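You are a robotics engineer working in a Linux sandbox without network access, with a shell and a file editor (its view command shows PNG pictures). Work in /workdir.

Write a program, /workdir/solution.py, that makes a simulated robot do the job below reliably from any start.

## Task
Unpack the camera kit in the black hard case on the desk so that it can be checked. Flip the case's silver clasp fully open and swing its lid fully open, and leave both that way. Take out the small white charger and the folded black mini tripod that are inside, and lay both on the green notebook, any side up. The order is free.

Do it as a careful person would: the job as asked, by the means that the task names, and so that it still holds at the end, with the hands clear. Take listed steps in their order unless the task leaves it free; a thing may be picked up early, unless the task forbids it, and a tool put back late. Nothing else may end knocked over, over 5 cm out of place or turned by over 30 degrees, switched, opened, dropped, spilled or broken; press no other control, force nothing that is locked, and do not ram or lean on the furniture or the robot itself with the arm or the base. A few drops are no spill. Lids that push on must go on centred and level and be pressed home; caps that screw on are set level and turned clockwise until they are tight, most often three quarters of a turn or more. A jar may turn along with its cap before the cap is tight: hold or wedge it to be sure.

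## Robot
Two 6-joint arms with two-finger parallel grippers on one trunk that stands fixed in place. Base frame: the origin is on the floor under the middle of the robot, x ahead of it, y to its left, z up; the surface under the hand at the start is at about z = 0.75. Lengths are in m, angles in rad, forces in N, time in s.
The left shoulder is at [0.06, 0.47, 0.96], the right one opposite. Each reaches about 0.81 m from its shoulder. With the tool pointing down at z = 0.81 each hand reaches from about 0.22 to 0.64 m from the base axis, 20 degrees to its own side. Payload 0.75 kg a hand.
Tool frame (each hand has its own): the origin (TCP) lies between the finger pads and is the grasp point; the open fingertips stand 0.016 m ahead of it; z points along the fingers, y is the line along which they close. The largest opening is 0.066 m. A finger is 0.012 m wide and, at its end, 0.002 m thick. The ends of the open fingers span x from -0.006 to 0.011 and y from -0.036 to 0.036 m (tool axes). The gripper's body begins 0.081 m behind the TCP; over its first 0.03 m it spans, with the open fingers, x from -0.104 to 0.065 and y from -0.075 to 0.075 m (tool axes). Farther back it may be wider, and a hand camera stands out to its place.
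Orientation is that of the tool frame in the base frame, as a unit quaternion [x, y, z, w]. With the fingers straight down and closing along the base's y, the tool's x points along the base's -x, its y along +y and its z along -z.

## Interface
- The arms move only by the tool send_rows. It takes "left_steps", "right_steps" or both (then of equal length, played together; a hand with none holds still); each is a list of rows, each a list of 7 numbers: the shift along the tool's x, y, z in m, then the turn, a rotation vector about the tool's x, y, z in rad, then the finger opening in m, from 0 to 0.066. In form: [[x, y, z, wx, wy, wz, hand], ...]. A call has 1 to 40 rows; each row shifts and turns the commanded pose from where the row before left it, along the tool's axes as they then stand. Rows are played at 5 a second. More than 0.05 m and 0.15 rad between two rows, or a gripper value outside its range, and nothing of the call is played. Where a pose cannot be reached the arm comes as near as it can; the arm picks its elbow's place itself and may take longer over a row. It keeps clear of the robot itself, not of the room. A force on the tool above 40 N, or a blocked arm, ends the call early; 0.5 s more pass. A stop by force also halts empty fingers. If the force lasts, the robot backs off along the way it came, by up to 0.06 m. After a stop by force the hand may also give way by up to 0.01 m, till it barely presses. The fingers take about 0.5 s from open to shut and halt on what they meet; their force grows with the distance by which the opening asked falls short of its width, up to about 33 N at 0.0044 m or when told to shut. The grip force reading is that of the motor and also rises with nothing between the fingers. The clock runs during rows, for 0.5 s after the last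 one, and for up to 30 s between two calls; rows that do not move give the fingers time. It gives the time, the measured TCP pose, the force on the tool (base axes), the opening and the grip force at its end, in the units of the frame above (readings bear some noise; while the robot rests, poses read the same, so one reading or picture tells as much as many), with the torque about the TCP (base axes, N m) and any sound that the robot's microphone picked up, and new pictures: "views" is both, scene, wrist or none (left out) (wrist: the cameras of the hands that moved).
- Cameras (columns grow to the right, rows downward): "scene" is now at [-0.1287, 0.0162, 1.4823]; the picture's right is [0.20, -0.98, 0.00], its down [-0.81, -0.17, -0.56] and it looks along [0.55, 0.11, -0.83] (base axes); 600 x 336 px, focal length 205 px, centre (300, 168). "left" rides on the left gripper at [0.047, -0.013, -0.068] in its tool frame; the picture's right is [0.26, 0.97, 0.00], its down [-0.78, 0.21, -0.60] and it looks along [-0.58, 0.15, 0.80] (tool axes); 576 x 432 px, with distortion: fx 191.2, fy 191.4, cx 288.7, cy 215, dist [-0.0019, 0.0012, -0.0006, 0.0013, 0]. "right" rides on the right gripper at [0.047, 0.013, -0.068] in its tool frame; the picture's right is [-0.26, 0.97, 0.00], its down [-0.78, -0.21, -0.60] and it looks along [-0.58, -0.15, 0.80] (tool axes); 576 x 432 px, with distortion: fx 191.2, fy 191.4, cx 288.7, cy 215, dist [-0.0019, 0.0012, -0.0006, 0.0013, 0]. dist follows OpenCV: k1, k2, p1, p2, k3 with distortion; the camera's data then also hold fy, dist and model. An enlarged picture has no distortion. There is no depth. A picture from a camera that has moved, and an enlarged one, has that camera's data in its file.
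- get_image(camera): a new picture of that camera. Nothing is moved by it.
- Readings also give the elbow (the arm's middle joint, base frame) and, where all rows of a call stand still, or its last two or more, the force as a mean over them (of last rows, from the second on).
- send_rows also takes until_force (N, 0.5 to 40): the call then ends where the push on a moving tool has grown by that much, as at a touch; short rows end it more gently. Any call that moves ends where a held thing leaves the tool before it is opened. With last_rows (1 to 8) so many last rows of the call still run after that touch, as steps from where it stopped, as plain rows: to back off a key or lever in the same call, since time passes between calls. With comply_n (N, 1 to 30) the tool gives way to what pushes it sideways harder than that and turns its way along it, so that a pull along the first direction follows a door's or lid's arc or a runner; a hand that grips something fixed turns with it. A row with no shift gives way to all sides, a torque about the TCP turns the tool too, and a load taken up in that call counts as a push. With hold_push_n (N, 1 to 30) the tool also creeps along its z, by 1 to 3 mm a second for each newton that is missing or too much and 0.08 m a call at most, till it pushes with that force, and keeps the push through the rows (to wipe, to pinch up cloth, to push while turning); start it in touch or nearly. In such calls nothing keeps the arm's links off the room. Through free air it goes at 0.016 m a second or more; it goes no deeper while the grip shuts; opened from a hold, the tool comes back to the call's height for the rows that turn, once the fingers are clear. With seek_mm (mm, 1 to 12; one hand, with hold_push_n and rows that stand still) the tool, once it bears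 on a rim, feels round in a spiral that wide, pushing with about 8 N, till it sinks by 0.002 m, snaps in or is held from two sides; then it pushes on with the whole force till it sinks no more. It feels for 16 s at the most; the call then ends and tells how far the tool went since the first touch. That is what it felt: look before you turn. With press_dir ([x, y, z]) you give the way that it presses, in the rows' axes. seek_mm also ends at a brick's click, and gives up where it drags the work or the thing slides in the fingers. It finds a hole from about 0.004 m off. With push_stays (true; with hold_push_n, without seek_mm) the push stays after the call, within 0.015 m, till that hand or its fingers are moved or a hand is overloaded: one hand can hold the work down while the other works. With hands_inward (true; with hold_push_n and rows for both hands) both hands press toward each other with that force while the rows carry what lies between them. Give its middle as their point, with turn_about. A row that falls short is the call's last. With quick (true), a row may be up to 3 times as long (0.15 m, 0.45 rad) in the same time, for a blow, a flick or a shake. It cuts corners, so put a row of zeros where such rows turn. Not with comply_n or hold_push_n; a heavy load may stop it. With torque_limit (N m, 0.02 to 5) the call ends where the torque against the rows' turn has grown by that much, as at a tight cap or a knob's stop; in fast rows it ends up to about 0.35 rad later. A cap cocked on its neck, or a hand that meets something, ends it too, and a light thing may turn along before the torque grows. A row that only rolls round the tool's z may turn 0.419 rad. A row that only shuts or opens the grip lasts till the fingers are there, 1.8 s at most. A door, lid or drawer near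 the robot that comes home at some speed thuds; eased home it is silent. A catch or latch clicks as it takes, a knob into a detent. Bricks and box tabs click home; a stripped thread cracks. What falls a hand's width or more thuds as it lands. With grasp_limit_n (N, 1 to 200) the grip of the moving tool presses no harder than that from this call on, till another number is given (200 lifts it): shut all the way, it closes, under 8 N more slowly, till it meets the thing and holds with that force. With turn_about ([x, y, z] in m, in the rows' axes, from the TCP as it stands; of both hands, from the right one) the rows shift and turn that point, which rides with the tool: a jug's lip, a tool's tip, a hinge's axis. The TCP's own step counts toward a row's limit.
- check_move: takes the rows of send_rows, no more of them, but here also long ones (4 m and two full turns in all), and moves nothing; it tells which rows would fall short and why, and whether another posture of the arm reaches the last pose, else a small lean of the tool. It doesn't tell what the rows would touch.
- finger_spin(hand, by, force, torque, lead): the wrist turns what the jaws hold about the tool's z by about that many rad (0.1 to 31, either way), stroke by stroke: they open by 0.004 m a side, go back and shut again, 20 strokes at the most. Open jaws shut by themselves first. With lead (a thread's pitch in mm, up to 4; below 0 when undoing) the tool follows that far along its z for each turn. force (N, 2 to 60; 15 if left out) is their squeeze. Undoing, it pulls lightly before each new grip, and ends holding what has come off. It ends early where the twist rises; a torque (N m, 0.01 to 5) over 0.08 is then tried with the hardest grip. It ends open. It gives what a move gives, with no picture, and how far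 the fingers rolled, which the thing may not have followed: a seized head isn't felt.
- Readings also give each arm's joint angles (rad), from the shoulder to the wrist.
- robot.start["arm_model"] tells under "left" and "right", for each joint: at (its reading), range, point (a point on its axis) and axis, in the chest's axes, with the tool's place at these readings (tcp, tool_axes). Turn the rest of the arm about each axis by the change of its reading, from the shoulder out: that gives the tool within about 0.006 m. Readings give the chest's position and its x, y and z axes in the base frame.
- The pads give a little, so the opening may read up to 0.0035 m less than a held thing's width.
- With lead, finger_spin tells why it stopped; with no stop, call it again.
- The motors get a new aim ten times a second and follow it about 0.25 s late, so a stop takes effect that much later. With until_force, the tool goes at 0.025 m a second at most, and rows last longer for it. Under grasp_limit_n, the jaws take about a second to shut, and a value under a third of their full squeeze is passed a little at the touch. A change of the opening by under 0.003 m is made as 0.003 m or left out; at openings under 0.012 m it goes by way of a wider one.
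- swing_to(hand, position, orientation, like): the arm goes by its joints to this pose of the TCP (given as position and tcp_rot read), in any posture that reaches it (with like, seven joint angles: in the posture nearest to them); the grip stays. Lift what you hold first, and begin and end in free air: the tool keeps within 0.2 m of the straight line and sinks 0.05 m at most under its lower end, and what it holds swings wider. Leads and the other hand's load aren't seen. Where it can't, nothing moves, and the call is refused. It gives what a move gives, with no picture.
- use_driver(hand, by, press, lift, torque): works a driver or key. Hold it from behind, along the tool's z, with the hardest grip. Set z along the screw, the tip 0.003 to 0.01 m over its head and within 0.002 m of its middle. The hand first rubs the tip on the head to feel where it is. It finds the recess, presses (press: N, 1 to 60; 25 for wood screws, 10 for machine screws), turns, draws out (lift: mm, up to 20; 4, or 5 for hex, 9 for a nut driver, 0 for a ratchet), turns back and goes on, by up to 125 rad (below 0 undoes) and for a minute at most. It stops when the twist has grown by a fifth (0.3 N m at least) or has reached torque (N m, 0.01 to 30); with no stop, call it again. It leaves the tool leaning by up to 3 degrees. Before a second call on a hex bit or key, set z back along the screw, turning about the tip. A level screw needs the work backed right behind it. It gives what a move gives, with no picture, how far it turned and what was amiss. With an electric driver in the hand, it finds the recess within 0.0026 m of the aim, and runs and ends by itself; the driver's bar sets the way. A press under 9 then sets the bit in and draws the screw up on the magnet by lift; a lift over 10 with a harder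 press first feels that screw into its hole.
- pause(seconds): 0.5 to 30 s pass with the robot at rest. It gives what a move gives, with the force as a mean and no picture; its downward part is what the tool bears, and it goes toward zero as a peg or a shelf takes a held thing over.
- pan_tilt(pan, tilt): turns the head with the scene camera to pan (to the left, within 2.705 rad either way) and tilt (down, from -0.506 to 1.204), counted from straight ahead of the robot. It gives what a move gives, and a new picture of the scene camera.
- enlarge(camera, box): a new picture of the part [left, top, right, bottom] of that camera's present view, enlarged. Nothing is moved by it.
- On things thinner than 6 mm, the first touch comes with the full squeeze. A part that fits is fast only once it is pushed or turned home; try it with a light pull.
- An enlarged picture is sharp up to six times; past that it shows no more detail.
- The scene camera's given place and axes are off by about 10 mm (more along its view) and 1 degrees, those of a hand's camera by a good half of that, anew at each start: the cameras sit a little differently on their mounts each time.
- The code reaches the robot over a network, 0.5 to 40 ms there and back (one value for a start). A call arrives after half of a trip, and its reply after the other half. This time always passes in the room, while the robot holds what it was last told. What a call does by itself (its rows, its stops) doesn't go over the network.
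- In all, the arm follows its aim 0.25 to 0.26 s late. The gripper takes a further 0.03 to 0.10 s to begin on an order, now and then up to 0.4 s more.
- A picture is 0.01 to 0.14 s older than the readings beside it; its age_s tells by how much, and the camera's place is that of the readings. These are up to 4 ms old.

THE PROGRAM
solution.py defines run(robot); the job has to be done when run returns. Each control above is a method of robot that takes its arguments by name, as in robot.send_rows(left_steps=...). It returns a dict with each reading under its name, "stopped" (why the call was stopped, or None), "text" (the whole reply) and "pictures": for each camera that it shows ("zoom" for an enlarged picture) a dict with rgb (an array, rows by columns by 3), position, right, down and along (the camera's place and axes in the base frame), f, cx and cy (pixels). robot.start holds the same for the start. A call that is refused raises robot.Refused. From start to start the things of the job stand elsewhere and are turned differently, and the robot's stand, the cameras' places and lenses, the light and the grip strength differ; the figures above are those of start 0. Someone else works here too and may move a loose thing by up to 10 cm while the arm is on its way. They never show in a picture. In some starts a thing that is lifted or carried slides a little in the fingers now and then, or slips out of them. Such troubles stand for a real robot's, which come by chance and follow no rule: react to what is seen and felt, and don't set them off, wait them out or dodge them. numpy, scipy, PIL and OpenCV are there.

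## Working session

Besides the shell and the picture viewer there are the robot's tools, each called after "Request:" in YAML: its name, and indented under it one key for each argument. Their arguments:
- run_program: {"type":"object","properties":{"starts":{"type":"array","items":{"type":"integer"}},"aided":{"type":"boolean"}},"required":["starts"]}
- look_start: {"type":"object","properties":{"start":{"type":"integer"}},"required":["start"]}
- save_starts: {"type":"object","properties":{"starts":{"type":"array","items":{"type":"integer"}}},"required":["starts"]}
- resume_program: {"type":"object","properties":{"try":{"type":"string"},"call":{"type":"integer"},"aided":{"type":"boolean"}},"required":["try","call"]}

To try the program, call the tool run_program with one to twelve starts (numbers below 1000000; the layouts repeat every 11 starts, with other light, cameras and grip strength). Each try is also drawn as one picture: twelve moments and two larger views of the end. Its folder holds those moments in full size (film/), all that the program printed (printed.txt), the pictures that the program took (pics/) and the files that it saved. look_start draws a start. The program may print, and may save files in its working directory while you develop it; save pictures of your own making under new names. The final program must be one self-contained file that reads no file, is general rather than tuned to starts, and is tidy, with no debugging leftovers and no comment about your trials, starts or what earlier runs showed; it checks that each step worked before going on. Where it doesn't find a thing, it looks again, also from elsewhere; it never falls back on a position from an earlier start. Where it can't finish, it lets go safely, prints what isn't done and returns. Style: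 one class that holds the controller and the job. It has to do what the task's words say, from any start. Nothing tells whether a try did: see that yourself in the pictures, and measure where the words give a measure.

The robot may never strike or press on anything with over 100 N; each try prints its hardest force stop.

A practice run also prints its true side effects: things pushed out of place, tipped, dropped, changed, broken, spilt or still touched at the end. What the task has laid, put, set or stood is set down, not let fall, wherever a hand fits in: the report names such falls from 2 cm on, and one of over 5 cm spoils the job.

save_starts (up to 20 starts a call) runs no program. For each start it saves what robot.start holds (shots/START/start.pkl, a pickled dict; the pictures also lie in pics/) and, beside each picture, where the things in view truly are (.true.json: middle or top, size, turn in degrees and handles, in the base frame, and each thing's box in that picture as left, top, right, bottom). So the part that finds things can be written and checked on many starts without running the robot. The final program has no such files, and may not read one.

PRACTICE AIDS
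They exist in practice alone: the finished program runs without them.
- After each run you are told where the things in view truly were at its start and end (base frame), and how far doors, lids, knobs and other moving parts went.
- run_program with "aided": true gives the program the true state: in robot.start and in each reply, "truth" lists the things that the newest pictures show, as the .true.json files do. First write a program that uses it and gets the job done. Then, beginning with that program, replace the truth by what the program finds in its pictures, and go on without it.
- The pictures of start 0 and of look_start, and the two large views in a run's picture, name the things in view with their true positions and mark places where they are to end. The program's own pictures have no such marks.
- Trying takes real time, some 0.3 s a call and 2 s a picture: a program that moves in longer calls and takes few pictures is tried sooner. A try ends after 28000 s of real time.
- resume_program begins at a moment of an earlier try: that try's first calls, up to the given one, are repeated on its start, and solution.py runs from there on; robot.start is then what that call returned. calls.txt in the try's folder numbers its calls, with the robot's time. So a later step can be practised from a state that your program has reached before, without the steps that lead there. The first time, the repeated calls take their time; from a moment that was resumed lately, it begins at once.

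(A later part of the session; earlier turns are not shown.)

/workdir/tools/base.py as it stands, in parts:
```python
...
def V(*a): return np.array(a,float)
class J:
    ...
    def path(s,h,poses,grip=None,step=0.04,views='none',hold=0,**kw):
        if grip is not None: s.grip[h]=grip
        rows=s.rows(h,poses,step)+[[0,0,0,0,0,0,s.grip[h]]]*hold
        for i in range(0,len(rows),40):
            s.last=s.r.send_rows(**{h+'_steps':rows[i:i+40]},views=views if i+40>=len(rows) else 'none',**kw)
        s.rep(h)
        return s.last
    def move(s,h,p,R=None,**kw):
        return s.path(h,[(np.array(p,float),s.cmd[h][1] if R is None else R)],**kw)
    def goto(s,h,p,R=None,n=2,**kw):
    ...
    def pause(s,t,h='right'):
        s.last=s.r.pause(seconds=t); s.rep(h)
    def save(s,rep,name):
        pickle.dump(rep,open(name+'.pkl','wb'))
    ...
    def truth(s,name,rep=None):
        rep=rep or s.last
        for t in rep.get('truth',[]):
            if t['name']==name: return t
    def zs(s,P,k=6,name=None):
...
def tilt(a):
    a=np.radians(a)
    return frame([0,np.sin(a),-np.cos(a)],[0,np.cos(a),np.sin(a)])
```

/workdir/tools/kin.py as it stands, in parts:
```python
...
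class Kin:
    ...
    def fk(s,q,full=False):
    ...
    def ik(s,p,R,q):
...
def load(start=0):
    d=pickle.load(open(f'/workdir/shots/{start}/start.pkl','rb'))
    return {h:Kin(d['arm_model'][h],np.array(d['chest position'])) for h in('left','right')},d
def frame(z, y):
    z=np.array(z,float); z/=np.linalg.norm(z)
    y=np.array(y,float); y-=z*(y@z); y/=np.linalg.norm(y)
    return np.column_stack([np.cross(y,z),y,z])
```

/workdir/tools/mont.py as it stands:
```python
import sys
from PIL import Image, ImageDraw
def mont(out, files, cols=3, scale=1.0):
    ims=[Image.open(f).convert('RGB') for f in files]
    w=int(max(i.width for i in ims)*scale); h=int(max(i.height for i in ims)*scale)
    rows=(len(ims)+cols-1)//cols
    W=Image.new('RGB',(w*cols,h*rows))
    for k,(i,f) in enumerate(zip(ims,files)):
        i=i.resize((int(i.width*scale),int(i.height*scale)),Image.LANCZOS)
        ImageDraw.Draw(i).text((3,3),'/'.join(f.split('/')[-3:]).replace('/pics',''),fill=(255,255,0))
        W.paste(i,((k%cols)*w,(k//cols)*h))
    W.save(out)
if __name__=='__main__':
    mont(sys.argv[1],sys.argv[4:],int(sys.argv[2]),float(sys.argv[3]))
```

```bash
cd /workdir; cat > /tmp/t.py <<'E'
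import sys; sys.path.insert(0,'tools')
from kin import *
K,d=load(0)
q=np.array(d['left_joint angles'])
for H in ([0.36,0.196,0.829],[0.36,0.246,0.829],[0.41,0.246,0.829]):
 for sgn in (1,-1):
  for phi in (30,45):
    print(H,'sgn',sgn,'phi',phi)
    q=np.array(d['left_joint angles'])
    first=True
    for th in (40,60,80,100,115):
        t=np.radians(th); u=np.array([0,-np.cos(t),np.sin(t)]); n=np.array([0,np.sin(t),np.cos(t)]); f=np.radians(phi)
        z=np.array([np.cos(f),0,0])-np.sin(f)*u
        R=frame(z,sgn*n); p=np.array(H)+0.15*u+0.02*n+[-0.05,0,0]
        if first:
            p0,R0=K['left'].fk(q); w=Rot.from_matrix(R0.T@R).as_rotvec()
            for a in np.linspace(0,1,20): q,e1,e2=K['left'].ik(p0+a*(p-p0),R0@Rot.from_rotvec(a*w).as_matrix(),q)
            first=False
        q,e1,e2=K['left'].ik(p,R,q)
        print('   ',th,np.round(q,2),round(e1,4),round(e2,3),'toolx',np.round(R[:,0],2))
E
python3 /tmp/t.py
```

```text
[0.36, 0.196, 0.829] sgn 1 phi 30
    40 [ 1.4   0.58  0.    1.61 -1.16  1.58  1.29] 0.0 0.0 toolx [-0.5   0.66 -0.56]
    60 [ 1.37  0.3   0.    1.89 -1.15  1.38  1.58] 0.0 0.0 toolx [-0.5   0.43 -0.75]
    80 [ 1.32  0.03  0.    2.19 -1.22  1.16  1.9 ] 0.0 0.0 toolx [-0.5   0.15 -0.85]
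    100 [ 1.22 -0.21  0.    2.48 -1.4   0.92  2.3 ] 0.0 0.0 toolx [-0.5  -0.15 -0.85]
    115 [ 1.1  -0.33  0.    2.7  -1.72  0.75  2.76] 0.0 0.0 toolx [-0.5  -0.37 -0.78]
[0.36, 0.196, 0.829] sgn 1 phi 45
    40 [ 1.35  0.64  0.    1.39 -0.95  1.71  1.14] 0.0 0.0 toolx [-0.71  0.54 -0.45]
    60 [ 1.31  0.31  0.    1.73 -0.9   1.43  1.37] 0.0 0.0 toolx [-0.71  0.35 -0.61]
    80 [ 1.23 -0.    0.    2.06 -0.9   1.12  1.59] 0.0 0.0 toolx [-0.71  0.12 -0.7 ]
    100 [ 1.08 -0.29  0.    2.39 -0.98  0.75  1.8 ] 0.0 0.0 toolx [-0.71 -0.12 -0.7 ]
    115 [ 0.88 -0.44  0.    2.62 -1.2   0.39  2.08] 0.0 0.0 toolx [-0.71 -0.3  -0.64]
[0.36, 0.196, 0.829] sgn -1 phi 30
    40 [ 1.4   0.58  0.    1.61 -1.16  1.57  3.05] 0.0002 1.372 toolx [ 0.5  -0.66  0.56]
    60 [ 1.37  0.3   0.    1.89 -1.16  1.38  3.05] 0.0003 1.665 toolx [ 0.5  -0.43  0.75]
    80 [ 1.32  0.02  0.    2.19 -1.22  1.16  3.05] 0.0003 1.983 toolx [ 0.5  -0.15  0.85]
    100 [ 1.22 -0.21  0.    2.48 -1.4   0.92  3.05] 0.0004 2.383 toolx [0.5  0.15 0.85]
    115 [ 1.09 -0.33  0.    2.69 -1.7   0.73  3.05] 0.0005 2.809 toolx [0.5  0.37 0.78]
[0.36, 0.196, 0.829] sgn -1 phi 45
    40 [ 1.35  0.64  0.    1.39 -0.95  1.7   3.05] 0.0002 1.229 toolx [ 0.71 -0.54  0.45]
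    60 [ 1.31  0.31  0.    1.73 -0.9   1.43  3.05] 0.0002 1.462 toolx [ 0.71 -0.35  0.61]
    80 [ 1.23 -0.    0.    2.06 -0.9   1.12  3.05] 0.0003 1.673 toolx [ 0.71 -0.12  0.7 ]
    100 [ 1.08 -0.29  0.    2.39 -0.98  0.75  3.05] 0.0003 1.892 toolx [0.71 0.12 0.7 ]
    115 [ 0.88 -0.44  0.    2.62 -1.2   0.39  3.05] 0.0005 2.167 toolx [0.71 0.3  0.64]
[0.36, 0.246, 0.829] sgn 1 phi 30
    40 [ 1.38  0.45  0.    1.84 -1.18  1.52  1.38] 0.0 0.0 toolx [-0.5   0.66 -0.56]
    60 [ 1.34  0.17  0.    2.09 -1.18  1.33  1.63] 0.0 0.0 toolx [-0.5   0.43 -0.75]
    80 [ 1.27 -0.12  0.    2.36 -1.25  1.11  1.91] 0.0 0.0 toolx [-0.5   0.15 -0.85]
    100 [ 1.12 -0.38  0.    2.63 -1.44  0.85  2.25] 0.0 0.0 toolx [-0.5  -0.15 -0.85]
    115 [ 0.92 -0.51  0.    2.83 -1.81  0.61  2.71] 0.0 0.0 toolx [-0.5  -0.37 -0.78]
[0.36, 0.246, 0.829] sgn 1 phi 45
    40 [ 1.33  0.5   0.    1.65 -0.96  1.62  1.22] 0.0 0.0 toolx [-0.71  0.54 -0.45]
    60 [ 1.27  0.18  0.    1.93 -0.92  1.37  1.41] 0.0 0.0 toolx [-0.71  0.35 -0.61]
    80 [ 1.17 -0.15  0.    2.23 -0.92  1.07  1.57] 0.0 0.0 toolx [-0.71  0.12 -0.7 ]
    100 [ 0.95 -0.44  0.    2.51 -0.94  0.68  1.67] 0.0 0.0 toolx [-0.71 -0.12 -0.7 ]
    115 [ 0.65 -0.6   0.    2.72 -0.88  0.25  1.6 ] 0.0 0.0 toolx [-0.71 -0.3  -0.64]
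[0.36, 0.246, 0.829] sgn -1 phi 30
    40 [ 1.38  0.45  0.    1.84 -1.18  1.52  3.05] 0.0002 1.465 toolx [ 0.5  -0.66  0.56]
    60 [ 1.34  0.17  0.    2.09 -1.19  1.33  3.05] 0.0003 1.721 toolx [ 0.5  -0.43  0.75]
    80 [ 1.27 -0.12  0.    2.36 -1.26  1.11  3.05] 0.0003 1.997 toolx [ 0.5  -0.15  0.85]
    100 [ 1.12 -0.38  0.    2.63 -1.44  0.85  3.05] 0.0004 2.341 toolx [0.5  0.15 0.85]
    115 [ 0.91 -0.51  0.    2.82 -1.79  0.6   3.05] 0.0006 2.768 toolx [0.5  0.37 0.78]
[0.36, 0.246, 0.829] sgn -1 phi 45
    40 [ 1.33  0.5   0.    1.65 -0.96  1.62  3.05] 0.0002 1.312 toolx [ 0.71 -0.54  0.45]
    60 [ 1.27  0.17  0.    1.93 -0.92  1.37  3.05] 0.0002 1.497 toolx [ 0.71 -0.35  0.61]
    80 [ 1.17 -0.15  0.    2.23 -0.92  1.07  3.05] 0.0003 1.654 toolx [ 0.71 -0.12  0.7 ]
    100 [ 0.95 -0.44  0.    2.51 -0.94  0.67  3.05] 0.0003 1.757 toolx [0.71 0.12 0.7 ]
    115 [ 0.64 -0.6   0.    2.72 -0.86  0.24  3.05] 0.0006 1.672 toolx [0.71 0.3  0.64]
[0.41, 0.246, 0.829] sgn 1 phi 30
    40 [ 1.27  0.48  0.    1.78 -1.25  1.44  1.32] 0.0 0.0 toolx [-0.5   0.66 -0.56]
    60 [ 1.21  0.21  0.    2.03 -1.25  1.24  1.58] 0.0 0.0 toolx [-0.5   0.43 -0.75]
    80 [ 1.1  -0.06  0.    2.29 -1.34  0.98  1.86] 0.0 0.0 toolx [-0.5   0.15 -0.85]
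    100 [ 0.9  -0.28  0.    2.55 -1.59  0.68  2.27] 0.0 0.0 toolx [-0.5  -0.15 -0.85]
    115 [ 0.67 -0.35  0.    2.72 -2.19  0.47  2.94] 0.0 0.0 toolx [-0.5  -0.37 -0.78]
[0.41, 0.246, 0.829] sgn 1 phi 45
    40 [ 1.22  0.54  0.    1.57 -1.02  1.56  1.15] 0.0 0.0 toolx [-0.71  0.54 -0.45]
    60 [ 1.15  0.23  0.    1.86 -0.96  1.29  1.33] 0.0 0.0 toolx [-0.71  0.35 -0.61]
    80 [ 1.01 -0.07  0.    2.15 -0.94  0.96  1.47] 0.0 0.0 toolx [-0.71  0.12 -0.7 ]
    100 [ 0.77 -0.32  0.    2.42 -0.92  0.53  1.54] 0.0 0.0 toolx [-0.71 -0.12 -0.7 ]
    115 [ 0.48 -0.41  0.    2.6  -0.66  0.1   1.29] 0.0 0.0 toolx [-0.71 -0.3  -0.64]
[0.41, 0.246, 0.829] sgn -1 phi 30
    40 [ 1.27  0.48  0.    1.78 -1.25  1.44  3.05] 0.0002 1.41 toolx [ 0.5  -0.66  0.56]
    60 [ 1.21  0.21  0.    2.03 -1.26  1.24  3.05] 0.0003 1.664 toolx [ 0.5  -0.43  0.75]
    80 [ 1.1  -0.06  0.    2.29 -1.34  0.98  3.05] 0.0003 1.946 toolx [ 0.5  -0.15  0.85]
    100 [ 0.9  -0.28  0.    2.55 -1.59  0.68  3.05] 0.0004 2.351 toolx [0.5  0.15 0.85]
    115 [ 0.67 -0.35  0.    2.72 -2.19  0.47 -0.2 ] 0.0 0.0 toolx [0.5  0.37 0.78]
[0.41, 0.246, 0.829] sgn -1 phi 45
    40 [ 1.22  0.54  0.    1.57 -1.02  1.56  3.05] 0.0002 1.236 toolx [ 0.71 -0.54  0.45]
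    60 [ 1.15  0.23  0.    1.86 -0.96  1.29  3.05] 0.0002 1.413 toolx [ 0.71 -0.35  0.61]
    80 [ 1.01 -0.08  0.    2.15 -0.94  0.96  3.05] 0.0003 1.553 toolx [ 0.71 -0.12  0.7 ]
    100 [ 0.77 -0.32  0.    2.42 -0.92  0.53  3.05] 0.0003 1.624 toolx [0.71 0.12 0.7 ]
    115 [ 0.47 -0.41  0.    2.6  -0.56  0.09  3.05] 0.0008 1.271 toolx [0.71 0.3  0.64]
```

```bash
cd /workdir; cat tools/base.py > solution.py; cat >> solution.py <<'E'
def run(robot):
    j=J(robot)
    j.last=robot.get_image(camera='scene')
    robot.start['pictures']['scene']=j.last['pictures']['scene']
    lid=j.truth('hard case lid'); H=np.array(lid['pivot']); th0=lid['now']
    print(lid)
    j.last=robot.pause(seconds=0.5)
    j.cmd['right']=(V(0.37,0.095,0.989),tilt(90))
    j.grip['right']=0.06
    def fork(th,dx,r=0.14,phi=35):
        t=np.radians(th); u=np.array([0,-np.cos(t),np.sin(t)]); n=np.array([0,np.sin(t),np.cos(t)]); f=np.radians(phi)
        z=np.array([np.cos(f),0,0])-np.sin(f)*u
        R=frame(z,n)
        return H+r*u+0.02*n+V(-0.0575,0,0)+dx*z,R
    p,R=fork(th0,-0.07)
    j.move('left',p+V(0,0.05,0.08),R)
    j.goto('left',*fork(th0,-0.06),views='both')
    j.goto('left',*fork(th0,-0.03),views='both')
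    j.zs(H+V(0,-0.08,0.05),3.5)
    j.goto('left',*fork(th0,0.012),views='both',n=1)
    j.zs(H+V(0,-0.08,0.05),3.5)
    j.goto('left',*fork(th0+14,0.012),views='both',n=1,step=0.01)
    j.zs(H+V(0,-0.08,0.05),3.5)
    j.move('right',V(0.37,-0.1,1.02),views='none')
    for th in (70,85,100,112,122):
        j.goto('left',*fork(th,0.012),views='wrist',n=0,step=0.01)
        j.zs(H+V(0,-0.03,0.05),3.5)
    j.goto('left',*fork(122,-0.06),views='wrist',n=0,step=0.02)
    r=j.zs(H+V(0,-0.08,0.0),6)
    print(r['truth'])
    down=frame([0,0,-1],[0,1,0])
    j.goto('right',V(0.38,0.12,0.95),down,views='both',n=0)
    print(j.last['truth'])
    r=robot.enlarge(camera='right',box=[144,20,432,236])
    j.goto('right',V(0.37,0.14,0.87),down,views='both',n=0)
    r=robot.enlarge(camera='right',box=[144,60,432,276])
E
```

```text
(no output)
```

Request:
resume_program:
  try: "007_start0"
  call: 98
  aided: true

```text
start 0: the program ran to its end; ended at 109 s after 45 calls; force stops 0; side effects: hard case was pushed out of place; picture: runs/008_start0/film.png
truly, at the start (base frame, m): hard case clasp middle [0.36, -0.003, 0.826], turned to 0.0 degrees (shut 0.0, open 100.0); hard case lid middle [0.36, 0.099, 0.849], turned to -0.0 degrees (shut 0.0, open 115.0); notebook middle [0.327, -0.307, 0.756], turned -88.0 degrees; hard case middle [0.36, 0.096, 0.789], turned 0.0 degrees
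truly, at the end (base frame, m): hard case clasp middle [0.364, 0.042, 0.808], turned to 98.4 degrees (shut 0.0, open 100.0); hard case lid middle [0.364, 0.31, 0.909], turned to 115.0 degrees (shut 0.0, open 115.0); plug charger middle [0.339, 0.155, 0.766], turned -90.0 degrees; notebook middle [0.327, -0.307, 0.756], turned -88.0 degrees; folded mini tripod middle [0.398, 0.099, 0.766], turned -91.0 degrees; hard case middle [0.364, 0.151, 0.789], turned 0.0 degrees; front tripod leg middle [0.389, 0.157, 0.774], turned to -0.0 degrees (shut 0.0, open 55.0); rear tripod leg middle [0.402, 0.156, 0.769], turned to -0.0 degrees (shut 0.0, open 55.0); lower tripod leg middle [0.391, 0.157, 0.76], turned to -0.0 degrees (shut 0.0, open 55.0); left drawstring middle [0.6, 0.125, 0.757]; right drawstring middle [0.604, 0.05, 0.757]; right drawstring knot middle [0.625, -0.069, 0.755], turned -82.0 degrees; left drawstring knot middle [0.637, 0.234, 0.754], turned 11.0 degrees; drawstring bag middle [0.727, 0.109, 0.757]
truly, parts that move: hard case clasp turns from 0 (shut) to 100 (open) degrees: 0 at the start, 0 to 98.4 on the way, 98.4 at the end; hard case lid turns from 0 (shut) to 115 (open) degrees: -0 at the start, -0 to 115 on the way, 115 at the end; pencil drawer slides from 0 (shut) to 312 (open) mm: 0 at the start, 0 to 0 on the way, 0 at the end; front tripod leg turns from 0 (shut) to 55 (open) degrees: -0 at the start, -0 to -0 on the way, -0 at the end; rear tripod leg turns from 0 (shut) to 55 (open) degrees: -0 at the start, -0 to -0 on the way, -0 at the end; lower tripod leg turns from 0 (shut) to 55 (open) degrees: -0 at the start, -0 to -0 on the way, -0 at the end
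.0 t 107.2 []
[{'name': 'hard case clasp', 'centre': [0.364, 0.042, 0.808], 'handles': [[0.364, 0.03, 0.801]], 'moves': 'turns', 'axis': [1.0, 0.0, 0.0], 'pivot': [0.364, 0.055, 0.813], 'now': 98.4, 'shut_open': [0.0, 100.0]}, {'name': 'hard case lid', 'centre': [0.364, 0.31, 0.909], 'handles': [[0.364, 0.339, 1.004]], 'moves': 'turns', 'axis': [-1.0, 0.0, 0.0], 'pivot': [0.364, 0.251, 0.829], 'now': 115.0, 'shut_open': [0.0, 115.0]}, {'name': 'plug charger', 'centre': [0.339, 0.155, 0.766], 'size': [0.062, 0.036, 0.024], 'yaw': -90.0, 'tilt': 0, 'foot_top_z': [0.754, 0.778]}, {'name': 'notebook', 'centre': [0.327, -0.307, 0.756], 'size': [0.155, 0.21, 0.013], 'yaw': -88.0, 'tilt': 0, 'foot_top_z': [0.75, 0.763]}, {'name': 'folded mini tripod', 'centre': [0.398, 0.099, 0.766], 'size': [0.052, 0.038, 0.027], 'yaw': -91.0, 'tilt': 20, 'foot_top_z': [0.746, 0.785]}, {'name': 'hard case', 'centre': [0.364, 0.151, 0.789], 'size': [0.115, 0.198, 0.079], 'yaw': 0.0, 'tilt': 0, 'foot_top_z': [0.75, 0.829]}, {'name': 'front tripod leg', 'centre': [0.389, 0.157, 0.774], 'moves': 'turns', 'axis': [0.77, -0.01, 0.64], 'pivot': [0.389, 0.124, 0.773], 'now': -0.0, 'shut_open': [0.0, 55.0]}, {'name': 'rear tripod leg', 'centre': [0.402, 0.156, 0.769], 'moves': 'turns', 'axis': [0.17, 0.0, -0.99], 'pivot': [0.401, 0.123, 0.769], 'now': -0.0, 'shut_open': [0.0, 55.0]}, {'name': 'lower tripod leg', 'centre': [0.391, 0.157, 0.76], 'moves': 'turns', 'axis': [-0.94, 0.01, 0.35], 'pivot': [0.391, 0.124, 0.76], 'now': -0.0, 'shut_open': [0.0, 55.0]}, {'name': 'left drawstring', 'centre': [0.6, 0.125, 0.757], 'corners': [[0.635, -0.038, 0.766], [0.627, 0.234, 0.754], [0.56, 0.222, 0.755], [0.627, -0.036, 0.761]], 'top_z': 0.771}, {'name': 'right drawstring', 'centre': [0.604, 0.05, 0.757], 'corners':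 [[0.625, -0.059, 0.755], [0.597, 0.21, 0.761], [0.585, 0.21, 0.759], [0.596, -0.046, 0.759]], 'top_z': 0.77}, {'name': 'right drawstring knot', 'centre': [0.625, -0.069, 0.755], 'size': [0.022, 0.011, 0.008], 'yaw': -82.0, 'tilt': 45, 'foot_top_z': [0.747, 0.763]}, {'name': 'drawstring bag', 'centre': [0.727, 0.109, 0.757], 'corners': [[0.915, 0.012, 0.752], [0.862, 0.274, 0.751], [0.579, 0.203, 0.754], [0.62, -0.039, 0.766]], 'top_z': 0.782}]
right cmd [0.37 0.14 0.87] err [  7.1 -58.8  81.2] rot [19.6 -0.1 -0.2] None F [-4.0, -7.5, 1.3] op 0.0603 0.0 t 107.9 []
right cmd [0.37 0.14 0.87] err [  7.3 -58.4  81.2] rot [19.7 -0.2 -0.1] None F [-3.6, -5.2, 2.1] op 0.0603 0.1 t 108.6 []
```

```bash
cd /workdir; cat runs/008_start0/printed.txt | sed "s/('plug charger', None, [^)]*), //; s/('folded mini tripod', None, [^)]*), //" | cut -c1-170; P=runs/008_start0/pics; ls $P | grep png | tr '\n' ' '; python3 tools/mont.py viz/m.png 4 0.8 $(ls $P/*zoom.png | tail -11 | sed -n '1p;2p;3p;5p;7p;9p;10p;11p') $(ls $P/*left.png | tail -10 | sed -n '1p;2p;3p;4p;6p;8p;10p') $(ls $P/*right.png | tail -1);  tail -46 runs/008_start0/calls.txt | tr '\n' ';'
```

```text
{'name': 'hard case lid', 'centre': [0.364, 0.19, 0.908], 'handles': [[0.364, 0.107, 0.964]], 'moves': 'turns', 'axis': [-1.0, 0.0, 0.0], 'pivot': [0.364, 0.249, 0.829], 
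left cmd [0.2492 0.1783 1.0442] err [-1.1  4.6 -0.3] rot [0.2 0.3 0.1] None F [-0.1, 12.2, -2.1] op 0.0659 0.1 t 72.8 []
left cmd [0.2574 0.1325 0.9604] err [-3.5  4.4  1.4] rot [ 0.7 -0.4 -0. ] None F [-1.4, 15.7, 1.4] op 0.0659 0.1 t 74.3 []
left cmd [0.2608 0.1282 0.9589] err [-3.3  4.3  0.4] rot [ 0.4 -0.3  0.1] None F [-2.5, 14.5, 1.8] op 0.0659 0.1 t 75.4 []
left cmd [0.2607 0.1282 0.96  ] err [-3.1  3.4 -0.3] rot [ 0.4 -0.2  0.1] None F [-2.1, 14.8, 1.5] op 0.0659 0.0 t 76.5 []
left cmd [0.2607 0.1282 0.96  ] err [-3.1  3.2 -0.2] rot [ 0.4 -0.2  0.1] None F [-2.4, 13.8, 0.5] op 0.0659 0.0 t 77.2 []
left cmd [0.2819 0.1453 0.9489] err [-3.1 -0.3 -3. ] rot [ 0.7 -0.1  0.1] None F [0.3, -12.3, -0.7] op 0.0659 0.0 t 78.3 []
left cmd [0.2851 0.1457 0.9518] err [-3.   0.8 -5.7] rot [ 0.9 -0.2  0.2] None F [0.0, -12.1, -3.0] op 0.0659 0.0 t 79.4 []
left cmd [0.2849 0.1445 0.9546] err [-2.4  2.2 -8.3] rot [1.4 0.  0.1] None F [0.6, -1.8, -5.4] op 0.0659 0.0 t 80.5 []
left cmd [0.2849 0.1445 0.9546] err [-2.4  2.1 -8.1] rot [1.4 0.  0.1] None F [0.4, -2.0, -4.8] op 0.0659 0.0 t 81.2 []
   truth [('hard case clasp', 98.1, [0.364, 0.042, 0.808]), ('hard case lid', 42.2, [0.364, 0.192, 0.909]), ('hard case', None, [0.364, 0.15, 0.789]), ('front tripod leg'
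left cmd [0.3163 0.1633 0.9328] err [-2.5 -0.2 -1.1] rot [ 0.5 -0.1  0.1] None F [0.5, -8.0, 0.8] op 0.0659 0.1 t 82.6 []
left cmd [0.3189 0.1635 0.9339] err [-2.6  0.9 -2.2] rot [ 0.5 -0.1  0.2] None F [0.0, -2.4, -0.2] op 0.0659 0.0 t 83.7 []
left cmd [0.3189 0.1635 0.9339] err [-2.5  0.9 -2.2] rot [ 0.5 -0.1  0.2] None F [-1.0, -3.7, -0.4] op 0.0659 0.1 t 84.4 []
   truth [('hard case clasp', 98.2, [0.364, 0.042, 0.808]), ('hard case lid', 42.2, [0.364, 0.192, 0.909]), ('hard case', None, [0.364, 0.151, 0.789]), ('front tripod leg
left cmd [0.3163 0.1909 0.9504] err [-2.  -0.5 -6.4] rot [ 1.5  0.  -0.3] None F [3.0, -15.3, -4.6] op 0.0659 0.2 t 86.1 []
left cmd [0.3184 0.1915 0.9569] err [-2.9  0.5 -8.4] rot [ 1.4  0.2 -0.3] None F [2.5, -9.0, -6.7] op 0.0659 0.2 t 87.3 []
left cmd [0.3184 0.1915 0.9569] err [-2.9  0.6 -8.4] rot [ 1.4  0.2 -0.3] None F [2.4, -10.2, -6.3] op 0.0659 0.1 t 88.0 []
   truth [('hard case clasp', 98.2, [0.364, 0.042, 0.808]), ('hard case lid', 49.3, [0.364, 0.202, 0.915]), ('hard case', None, [0.364, 0.151, 0.789]), ('front tripod leg
right cmd [ 0.37 -0.1   1.02] err [ 2.2  4.2 -9.8] rot [-0.2  1.1 -0.4] None F [10.5, 6.6, -6.0] op 0.0603 0.0 t 89.5 []
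left cmd [0.3163 0.2223 0.9609] err [-2.1  0.4 -5.3] rot [ 1.1 -0.3  0.1] None F [2.4, -13.9, -3.3] op 0.0659 0.1 t 91.2 []
left cmd [0.3163 0.2223 0.9609] err [-2.1  0.5 -5.3] rot [ 1.1 -0.3  0.1] None F [3.3, -13.0, -4.0] op 0.0659 0.1 t 91.9 []
   truth [('hard case clasp', 98.3, [0.364, 0.042, 0.808]), ('hard case lid', 61.7, [0.364, 0.222, 0.924]), ('hard case', None, [0.364, 0.151, 0.789]), ('front tripod leg
left cmd [0.3163 0.2573 0.9634] err [-1.7 -0.1 -2.6] rot [ 1.1 -0.1  0. ] None F [2.6, -13.8, -2.3] op 0.0659 0.1 t 93.7 []
left cmd [0.3163 0.2573 0.9634] err [-1.7 -0.  -2.6] rot [ 1.1 -0.1  0. ] None F [2.6, -13.2, -1.8] op 0.0659 0.0 t 94.4 []
   truth [('hard case clasp', 98.3, [0.364, 0.042, 0.808]), ('hard case lid', 76.5, [0.364, 0.247, 0.928]), ('hard case', None, [0.364, 0.151, 0.789]), ('front tripod leg
left cmd [0.3163 0.2918 0.9566] err [-1.1 -0.6 -0.8] rot [ 0.7  0.  -0.1] None F [4.6, -13.3, -1.6] op 0.0659 0.0 t 96.1 []
left cmd [0.3163 0.2918 0.9566] err [-1.1 -0.5 -0.9] rot [ 0.7  0.  -0.1] None F [3.8, -11.6, -1.7] op 0.0659 0.0 t 96.8 []
   truth [('hard case clasp', 98.3, [0.364, 0.042, 0.808]), ('hard case lid', 91.0, [0.364, 0.272, 0.926]), ('hard case', None, [0.364, 0.151, 0.789]), ('front tripod leg
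left cmd [0.3163 0.3174 0.9449] err [-0.4  0.1 -0.2] rot [ 0.2 -0.3 -0.1] None F [4.9, -11.9, -0.5] op 0.0659 0.0 t 98.3 []
left cmd [0.3163 0.3174 0.9449] err [-0.4  0.2 -0.3] rot [ 0.2 -0.3  0. ] None F [6.4, -8.1, -0.2] op 0.0659 0.0 t 99.0 []
   truth [('hard case clasp', 98.4, [0.364, 0.042, 0.808]), ('hard case lid', 115.0, [0.364, 0.31, 0.909]), ('hard case', None, [0.364, 0.151, 0.789]), ('front tripod leg
left cmd [0.3163 0.3365 0.9313] err [-0.9 -5.2  4.6] rot [ 2.6 -0.2 -0.1] None F [7.5, -10.8, -4.9] op 0.0659 0.0 t 100.4 []
left cmd [0.3163 0.3365 0.9313] err [-1.1 -5.   4.4] rot [ 2.6 -0.2 -0.1] None F [5.9, -9.6, -4.6] op 0.0659 0.1 t 101.1 []
   truth [('hard case clasp', 98.4, [0.364, 0.042, 0.808]), ('hard case lid', 115.0, [0.364, 0.31, 0.909]), ('hard case', None, [0.364, 0.151, 0.789]), ('front tripod leg
left cmd [0.2574 0.3584 0.9663] err [ 1.  -6.8  7. ] rot [ 2.1 -0.5  0. ] None F [10.1, -8.1, 3.8] op 0.0659 0.0 t 102.8 []
left cmd [0.2574 0.3584 0.9663] err [ 0.9 -6.7  6.8] rot [ 2.2 -0.5  0.1] None F [9.3, -8.1, 1.3] op 0.0659 0.2 t 103.5 []
   truth [('hard case clasp', 98.4, [0.364, 0.042, 0.808]), ('hard case lid', 115.0, [0.364, 0.31, 0.909]), ('hard case', None, [0.364, 0.151, 0.789]), ('front tripod leg
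[{'name': 'hard case clasp', 'centre': [0.364, 0.042, 0.808], 'handles': [[0.364, 0.03, 0.801]], 'moves': 'turns', 'axis': [1.0, 0.0, 0.0], 'pivot': [0.364, 0.055, 0.813]
right cmd [0.38 0.12 0.95] err [ -0.4 -48.4  18.1] rot [19.6  0.  -0.2] None F [-10.8, -15.3, -3.6] op 0.0603 0.1 t 106.5 []
right cmd [0.38 0.12 0.95] err [ -0.4 -48.4  18.3] rot [19.6 -0.1 -0.2] None F [-9.2, -14.6, -1.8] op 0.0603 0.0 t 107.2 []
[{'name': 'hard case clasp', 'centre': [0.364, 0.042, 0.808], 'handles': [[0.364, 0.03, 0.801]], 'moves': 'turns', 'axis': [1.0, 0.0, 0.0], 'pivot': [0.364, 0.055, 0.813]
right cmd [0.37 0.14 0.87] err [  7.1 -58.8  81.2] rot [19.6 -0.1 -0.2] None F [-4.0, -7.5, 1.3] op 0.0603 0.0 t 107.9 []
right cmd [0.37 0.14 0.87] err [  7.3 -58.4  81.2] rot [19.7 -0.2 -0.1] None F [-3.6, -5.2, 2.1] op 0.0603 0.1 t 108.6 []
115_right.png 117_scene.png 124_left.png 124_scene.png 128_left.png 128_scene.png 129_zoom.png 132_left.png 132_scene.png 133_zoom.png 136_left.png 136_scene.png 137_zoom.png 140_left.png 141_zoom.png 144_left.png 145_zoom.png 147_left.png 148_zoom.png 150_left.png 152_zoom.png 154_left.png 155_zoom.png 157_left.png 158_zoom.png 161_right.png 161_scene.png 162_zoom.png 164_right.png 164_scene.png 165_zoom.png 98 69.2 s send_rows;99 69.2 s get_image;100 70.3 s pause;101 72.8 s send_rows;102 74.3 s send_rows;103 75.4 s send_rows;104 76.5 s send_rows;105 77.2 s send_rows;106 78.3 s send_rows;107 79.4 s send_rows;108 80.5 s send_rows;109 81.2 s send_rows;110 81.3 s enlarge;111 82.6 s send_rows;112 83.7 s send_rows;113 84.4 s send_rows;114 84.4 s enlarge;115 86.1 s send_rows;116 87.3 s send_rows;117 88.0 s send_rows;118 88.0 s enlarge;119 89.5 s send_rows;120 91.2 s send_rows;121 91.9 s send_rows;122 91.9 s enlarge;123 93.7 s send_rows;124 94.4 s send_rows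;125 94.4 s enlarge;126 96.1 s send_rows;127 96.8 s send_rows;128 96.8 s enlarge;129 98.3 s send_rows;130 99.0 s send_rows;131 99.1 s enlarge;132 100.4 s send_rows;133 101.1 s send_rows;134 101.1 s enlarge;135 102.8 s send_rows;136 103.5 s send_rows;137 103.5 s enlarge;138 106.5 s send_rows;139 107.2 s send_rows;140 107.2 s enlarge;141 107.9 s send_rows;142 108.6 s send_rows;143 108.7 s enlarge;
```

View /workdir/viz/m.png

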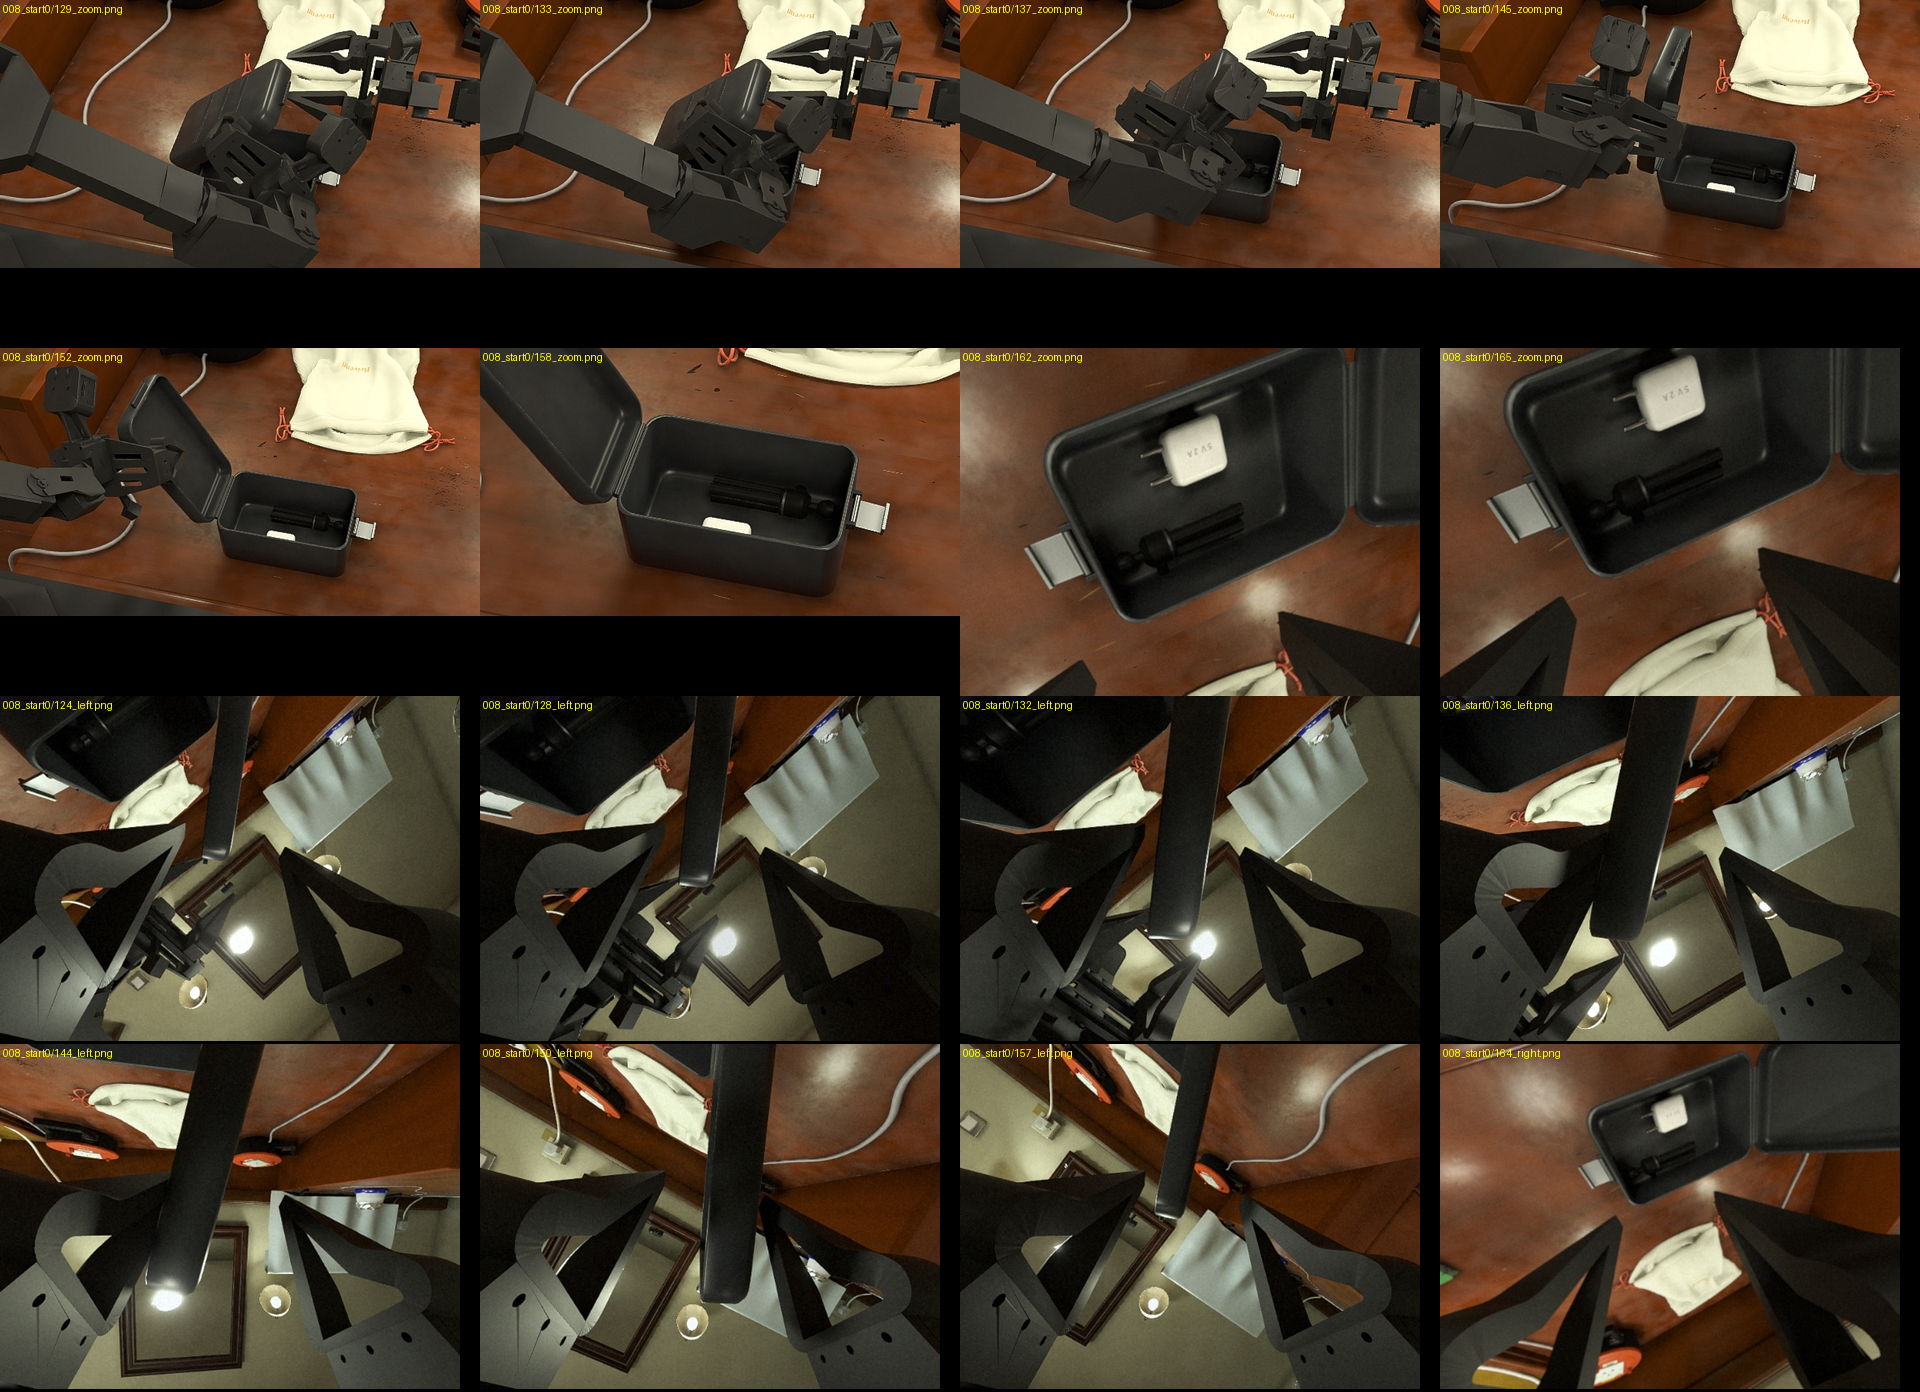

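```bash
cd /workdir; python3 - <<'E'
import pickle
log=pickle.load(open('runs/008_start0/log.pkl','rb'))
for h,p,R,r in log[-4:-1]: print(r['text'][:1500]); print('=====')
E
cat tools/base.py > solution.py; cat >> solution.py <<'E'
def run(robot):
    j=J(robot)
    P=np.array(j.truth('hard case clasp')['pivot'])
    cam=robot.start['pictures']['scene']['position']
    j.move('left',V(0.28,0.33,1.1),frame([0,0,-1],[0,1,0]))
    j.zs(P+V(0,0.095,0.0),5)
    T=V(0.28,-0.05,1.05)
    d=T-cam; d/=np.linalg.norm(d)
    z=np.cross([0,0,1],d); z/=np.linalg.norm(z)
    y=np.cross(d,z)
    for name,yy in (('y',-d),('m',-d+y),('x',y),('n',d+y),):
        R=frame(z,yy)
        print(name,R)
        j.goto('right',T,R,grip=0.066,views='wrist',n=1)
        r=j.zs(T-0.04*z,4.5); j.save((r,j.last),'f_'+name)
        r=robot.enlarge(camera='right',box=[192,144,384,288]); j.save(r,'w_'+name)
        if name=='x':
            for g in (0.03,0.0):
                j.move('right',j.cmd['right'][0],grip=g,hold=4,views='wrist')
                r=j.zs(T-0.04*z,4.5); j.save((r,j.last),'f_x%d'%(g*1000))
E
```

```text
time: 106.5
left_position: [0.2582, 0.3518, 0.9724]
left_tcp_rot: [-0.118, 0.856, -0.228, 0.45]
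left_force: [8.0, -7.1, 0.4]
left_wrist_torque: [-0.1, -0.03, -0.24]
left_opening: 0.0659
left_gripper_force: 0.1
left_joint angles: [1.068, -0.941, 0.0, 2.902, -1.223, 0.67, 2.164]
left_elbow: [-0.0398, 0.6519, 1.1849]
right_position: [0.3796, 0.0716, 0.9681]
right_tcp_rot: [0.002, 0.985, 0.17, 0.0]
right_force: [-10.8, -15.3, -3.6]
right_wrist_torque: [0.37, -0.15, -0.05]
right_opening: 0.0603
right_gripper_force: 0.1
right_joint angles: [0.979, 0.984, 0.0, 0.316, 0.188, 1.553, 1.005]
right_elbow: [0.2177, -0.235, 1.076]
right hand out of reach, approached as far as the arm can: row 11 (row 11: the arm is stretched; short by 0.015 m and 0.105 rad)
right joints allow a turn about the tool's z of: [1.92, -4.014]
chest position: [0.0001, -0.0001, 0.9598]
chest axes: [[1.0, 0.0, 0.0], [0.0, 1.0, 0.0], [0.0, 0.0, 1.0]]
head pan, tilt: [0.204, 0.972]
=====
time: 107.2
left_position: [0.2582, 0.3519, 0.9722]
left_tcp_rot: [-0.118, 0.856, -0.228, 0.45]
left_force: [7.7, -6.4, 0.1]
left_mean force: [7.49, -6.79, 0.27]
left_wrist_torque: [-0.12, -0.01, -0.24]
left_opening: 0.0659
left_gripper_force: 0.0
left_joint angles: [1.068, -0.942, 0.0, 2.902, -1.223, 0.67, 2.164]
left_elbow: [-0.0398, 0.6519, 1.1849]
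right_position: [0.3796, 0.0716, 0.9683]
right_tcp_rot: [0.002, 0.985, 0.17, 0.001]
right_force: [-9.2, -14.6, -1.8]
right_mean force: [-9.93, -15.2, -2.86]
right_wrist_torque: [0.38, -0.13, -0.03]
right_opening: 0.0603
right_gripper_force: 0.0
right_joint angles: [0.979, 0.988, 0.0, 0.309, 0.187, 1.557, 1.005]
right_elbow: [0.2178, -0.235, 1.075]
right joints allow a turn about the tool's z of: [1.92, -4.014]
chest position: [0.0001, -0.0001, 0.9598]
chest axes: [[1.0, 0.0, 0.0], [0.0, 1.0, 0.0], [0.0, 0.0, 1.0]]
head pan, tilt: [0.204, 0.972]
=====
time: 107.9
left_position: [0.2581, 0.3519, 0.9721]
left_tcp_rot: [-0.118, 0.856, -0.228, 0.45]
left_force: [8.3, -6.5, 0.6]
left_wrist_torque: [-0.13, -0.03, -0.21]
left_opening: 0.0659
left_gripper_force: 0.1
left_joint angles: [1.068, -0.942, 0.0, 2.902, -1.223, 0.67, 2.164]
left_elbow: [-0.0398, 0.6519, 1.1849]
right_position: [0.3771, 0.0812, 0.9512]
right_tcp_rot: [0.002, 0.985, 0.17, 0.001]
right_force: [-4.0, -7.5, 1.3]
right_wrist_torque: [0.37, -0.16, -0.02]
right_opening: 0.0603
right_gripper_force: 0.0
right_joint angles: [0.991, 1.054, 0.0, 0.236, 0.183, 1.56, 1.019]
right_elbow: [0.2189, -0.2271, 1.056]
right hand out of reach, approached as far as the arm can: row 1 (row 1: the arm is stretched; short by 0.008 m and 0.0 rad)
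right joints allow a turn about the tool's z of: [1.92, -4.014]
chest position: [0.0001, -0.0001, 0.9598]
chest axes: [[1.0, 0.0, 0.0], [0.0, 1.0, 0.0], [0.0, 0.0, 1.0]]
head pan, tilt: [0.204, 0.972]
=====
```

Request:
run_program:
  starts: [6]
  aided: true

```text
start 6: the program ran to its end; ended at 23 s after 26 calls; force stops 0; side effects: none; picture: runs/009_start6/film.png
truly, at the start (base frame, m): hard case clasp middle [0.36, 0.047, 0.826], turned to 0.0 degrees (shut 0.0, open 100.0); hard case lid middle [0.36, 0.149, 0.849], turned to -0.0 degrees (shut 0.0, open 115.0); notebook middle [0.305, -0.18, 0.756], turned -169.0 degrees; hard case middle [0.36, 0.146, 0.789], turned 0.0 degrees
truly, at the end (base frame, m): hard case clasp middle [0.36, 0.047, 0.826], turned to 0.0 degrees (shut 0.0, open 100.0); hard case lid middle [0.36, 0.149, 0.849], turned to -0.0 degrees (shut 0.0, open 115.0); notebook middle [0.305, -0.18, 0.756], turned -169.0 degrees; hard case middle [0.36, 0.146, 0.789], turned 0.0 degrees; cable drawer middle [0.412, -0.087, 0.644], slid to 0.0 (shut 0.0, open 0.312)
truly, parts that move: hard case clasp turns from 0 (shut) to 100 (open) degrees: 0 at the start, 0 to 0 on the way, 0 at the end; hard case lid turns from 0 (shut) to 115 (open) degrees: -0 at the start, -0 to -0 on the way, -0 at the end; cable drawer slides from 0 (shut) to 312 (open) mm: 0 at the start, 0 to 0 on the way, 0 at the end
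hard case', None, [0.36, 0.146, 0.789])]
m [[-0.99320252  0.02397389  0.11390352]
 [ 0.11387035 -0.0027486   0.99349182]
 [ 0.02413094  0.99970881 -0.        ]]
right cmd [ 0.28 -0.05  1.05] err [ 1.  -0.4 -5.7] rot [-0.5  0.6 -0.1] None F [4.2, 1.5, -6.6] op 0.0659 0.2 t 9.1 []
right cmd [ 0.279  -0.0496  1.0557] err [ 0.9 -0.7 -9.3] rot [-0.8  1.  -0.2] None F [1.8, -0.1, -10.9] op 0.0659 0.1 t 10.2 []
right cmd [ 0.279  -0.0496  1.0557] err [ 0.9 -0.6 -9. ] rot [-0.8  1.  -0.2] None F [1.1, 1.1, -9.6] op 0.0659 0.0 t 10.9 []
   truth [('hard case clasp', 0.0, [0.36, 0.047, 0.826]), ('hard case lid', -0.0, [0.36, 0.149, 0.849]), ('hard case', None, [0.36, 0.146, 0.789])]
x [[-0.68534813  0.71925234  0.11390352]
 [ 0.07857495 -0.08246205  0.99349182]
 [ 0.72396403  0.68983773 -0.        ]]
right cmd [ 0.28 -0.05  1.05] err [-1.5  0.   0.4] rot [ 0.  -0.1  0.4] None F [-4.1, -3.0, 0.5] op 0.0659 0.1 t 13.3 []
right cmd [ 0.2815 -0.05    1.0496] err [-2.  -0.5  0.7] rot [-0.  -0.1  0.3] None F [-2.6, -3.5, -0.1] op 0.0659 0.0 t 14.4 []
right cmd [ 0.2815 -0.05    1.0496] err [-1.9 -0.5  0.7] rot [-0.  -0.1  0.3] None F [-1.5, -3.0, -0.8] op 0.0659 0.1 t 15.1 []
   truth [('hard case clasp', 0.0, [0.36, 0.047, 0.826]), ('hard case lid', -0.0, [0.36, 0.149, 0.849]), ('hard case', None, [0.36, 0.146, 0.789])]
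right cmd [ 0.2815 -0.05    1.0496] err [-1.9 -0.3  1. ] rot [0.  0.2 0.2] None F [-7.0, -5.5, -1.3] op 0.03 0.0 t 16.9 []
   truth [('hard case clasp', 0.0, [0.36, 0.047, 0.826]), ('hard case lid', -0.0, [0.36, 0.149, 0.849]), ('hard case', None, [0.36, 0.146, 0.789])]
right cmd [ 0.2815 -0.05    1.0496] err [-1.2 -0.5  1. ] rot [-0.1  0.3  0.3] None F [-5.5, -3.1, 0.8] op 0.0 25.6 t 18.6 []
   truth [('hard case clasp', 0.0, [0.36, 0.047, 0.826]), ('hard case lid', -0.0, [0.36, 0.149, 0.849]), ('hard case', None, [0.36, 0.146, 0.789])]
n [[ 0.02397389  0.99320252  0.11390352]
 [-0.0027486  -0.11387035  0.99349182]
 [ 0.99970881 -0.02413094 -0.        ]]
right cmd [ 0.28 -0.05  1.05] err [0.9 0.  1.2] rot [ 0.  -0.1 -0.1] None F [2.0, 0.7, -1.8] op 0.0659 0.1 t 21.0 []
right cmd [ 0.2791 -0.05    1.0488] err [1.3 0.3 2.5] rot [ 0.1  0.  -0.2] None F [4.6, 2.6, 0.9] op 0.0659 0.0 t 22.1 []
right cmd [ 0.2791 -0.05    1.0488] err [1.3 0.5 2.4] rot [ 0.1 -0.  -0.1] None F [4.7, 1.9, 1.0] op 0.0659 0.0 t 22.8 []
   truth [('hard case clasp', 0.0, [0.36, 0.047, 0.826]), ('hard case lid', -0.0, [0.36, 0.149, 0.849]), ('hard case', None, [0.36, 0.146, 0.789])]
```

```bash
cd /workdir; P=runs/009_start6/pics; ls $P | grep png | tr '\n' ' '; python3 tools/mont.py viz/m.png 3 1.1 $P/*zoom.png
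```

```text
000_left.png 000_right.png 000_scene.png 002_zoom.png 006_right.png 007_zoom.png 008_zoom.png 011_right.png 012_zoom.png 013_zoom.png 017_right.png 018_zoom.png 019_zoom.png 020_right.png 021_zoom.png 022_right.png 024_zoom.png 027_right.png 028_zoom.png 029_zoom.png 
```

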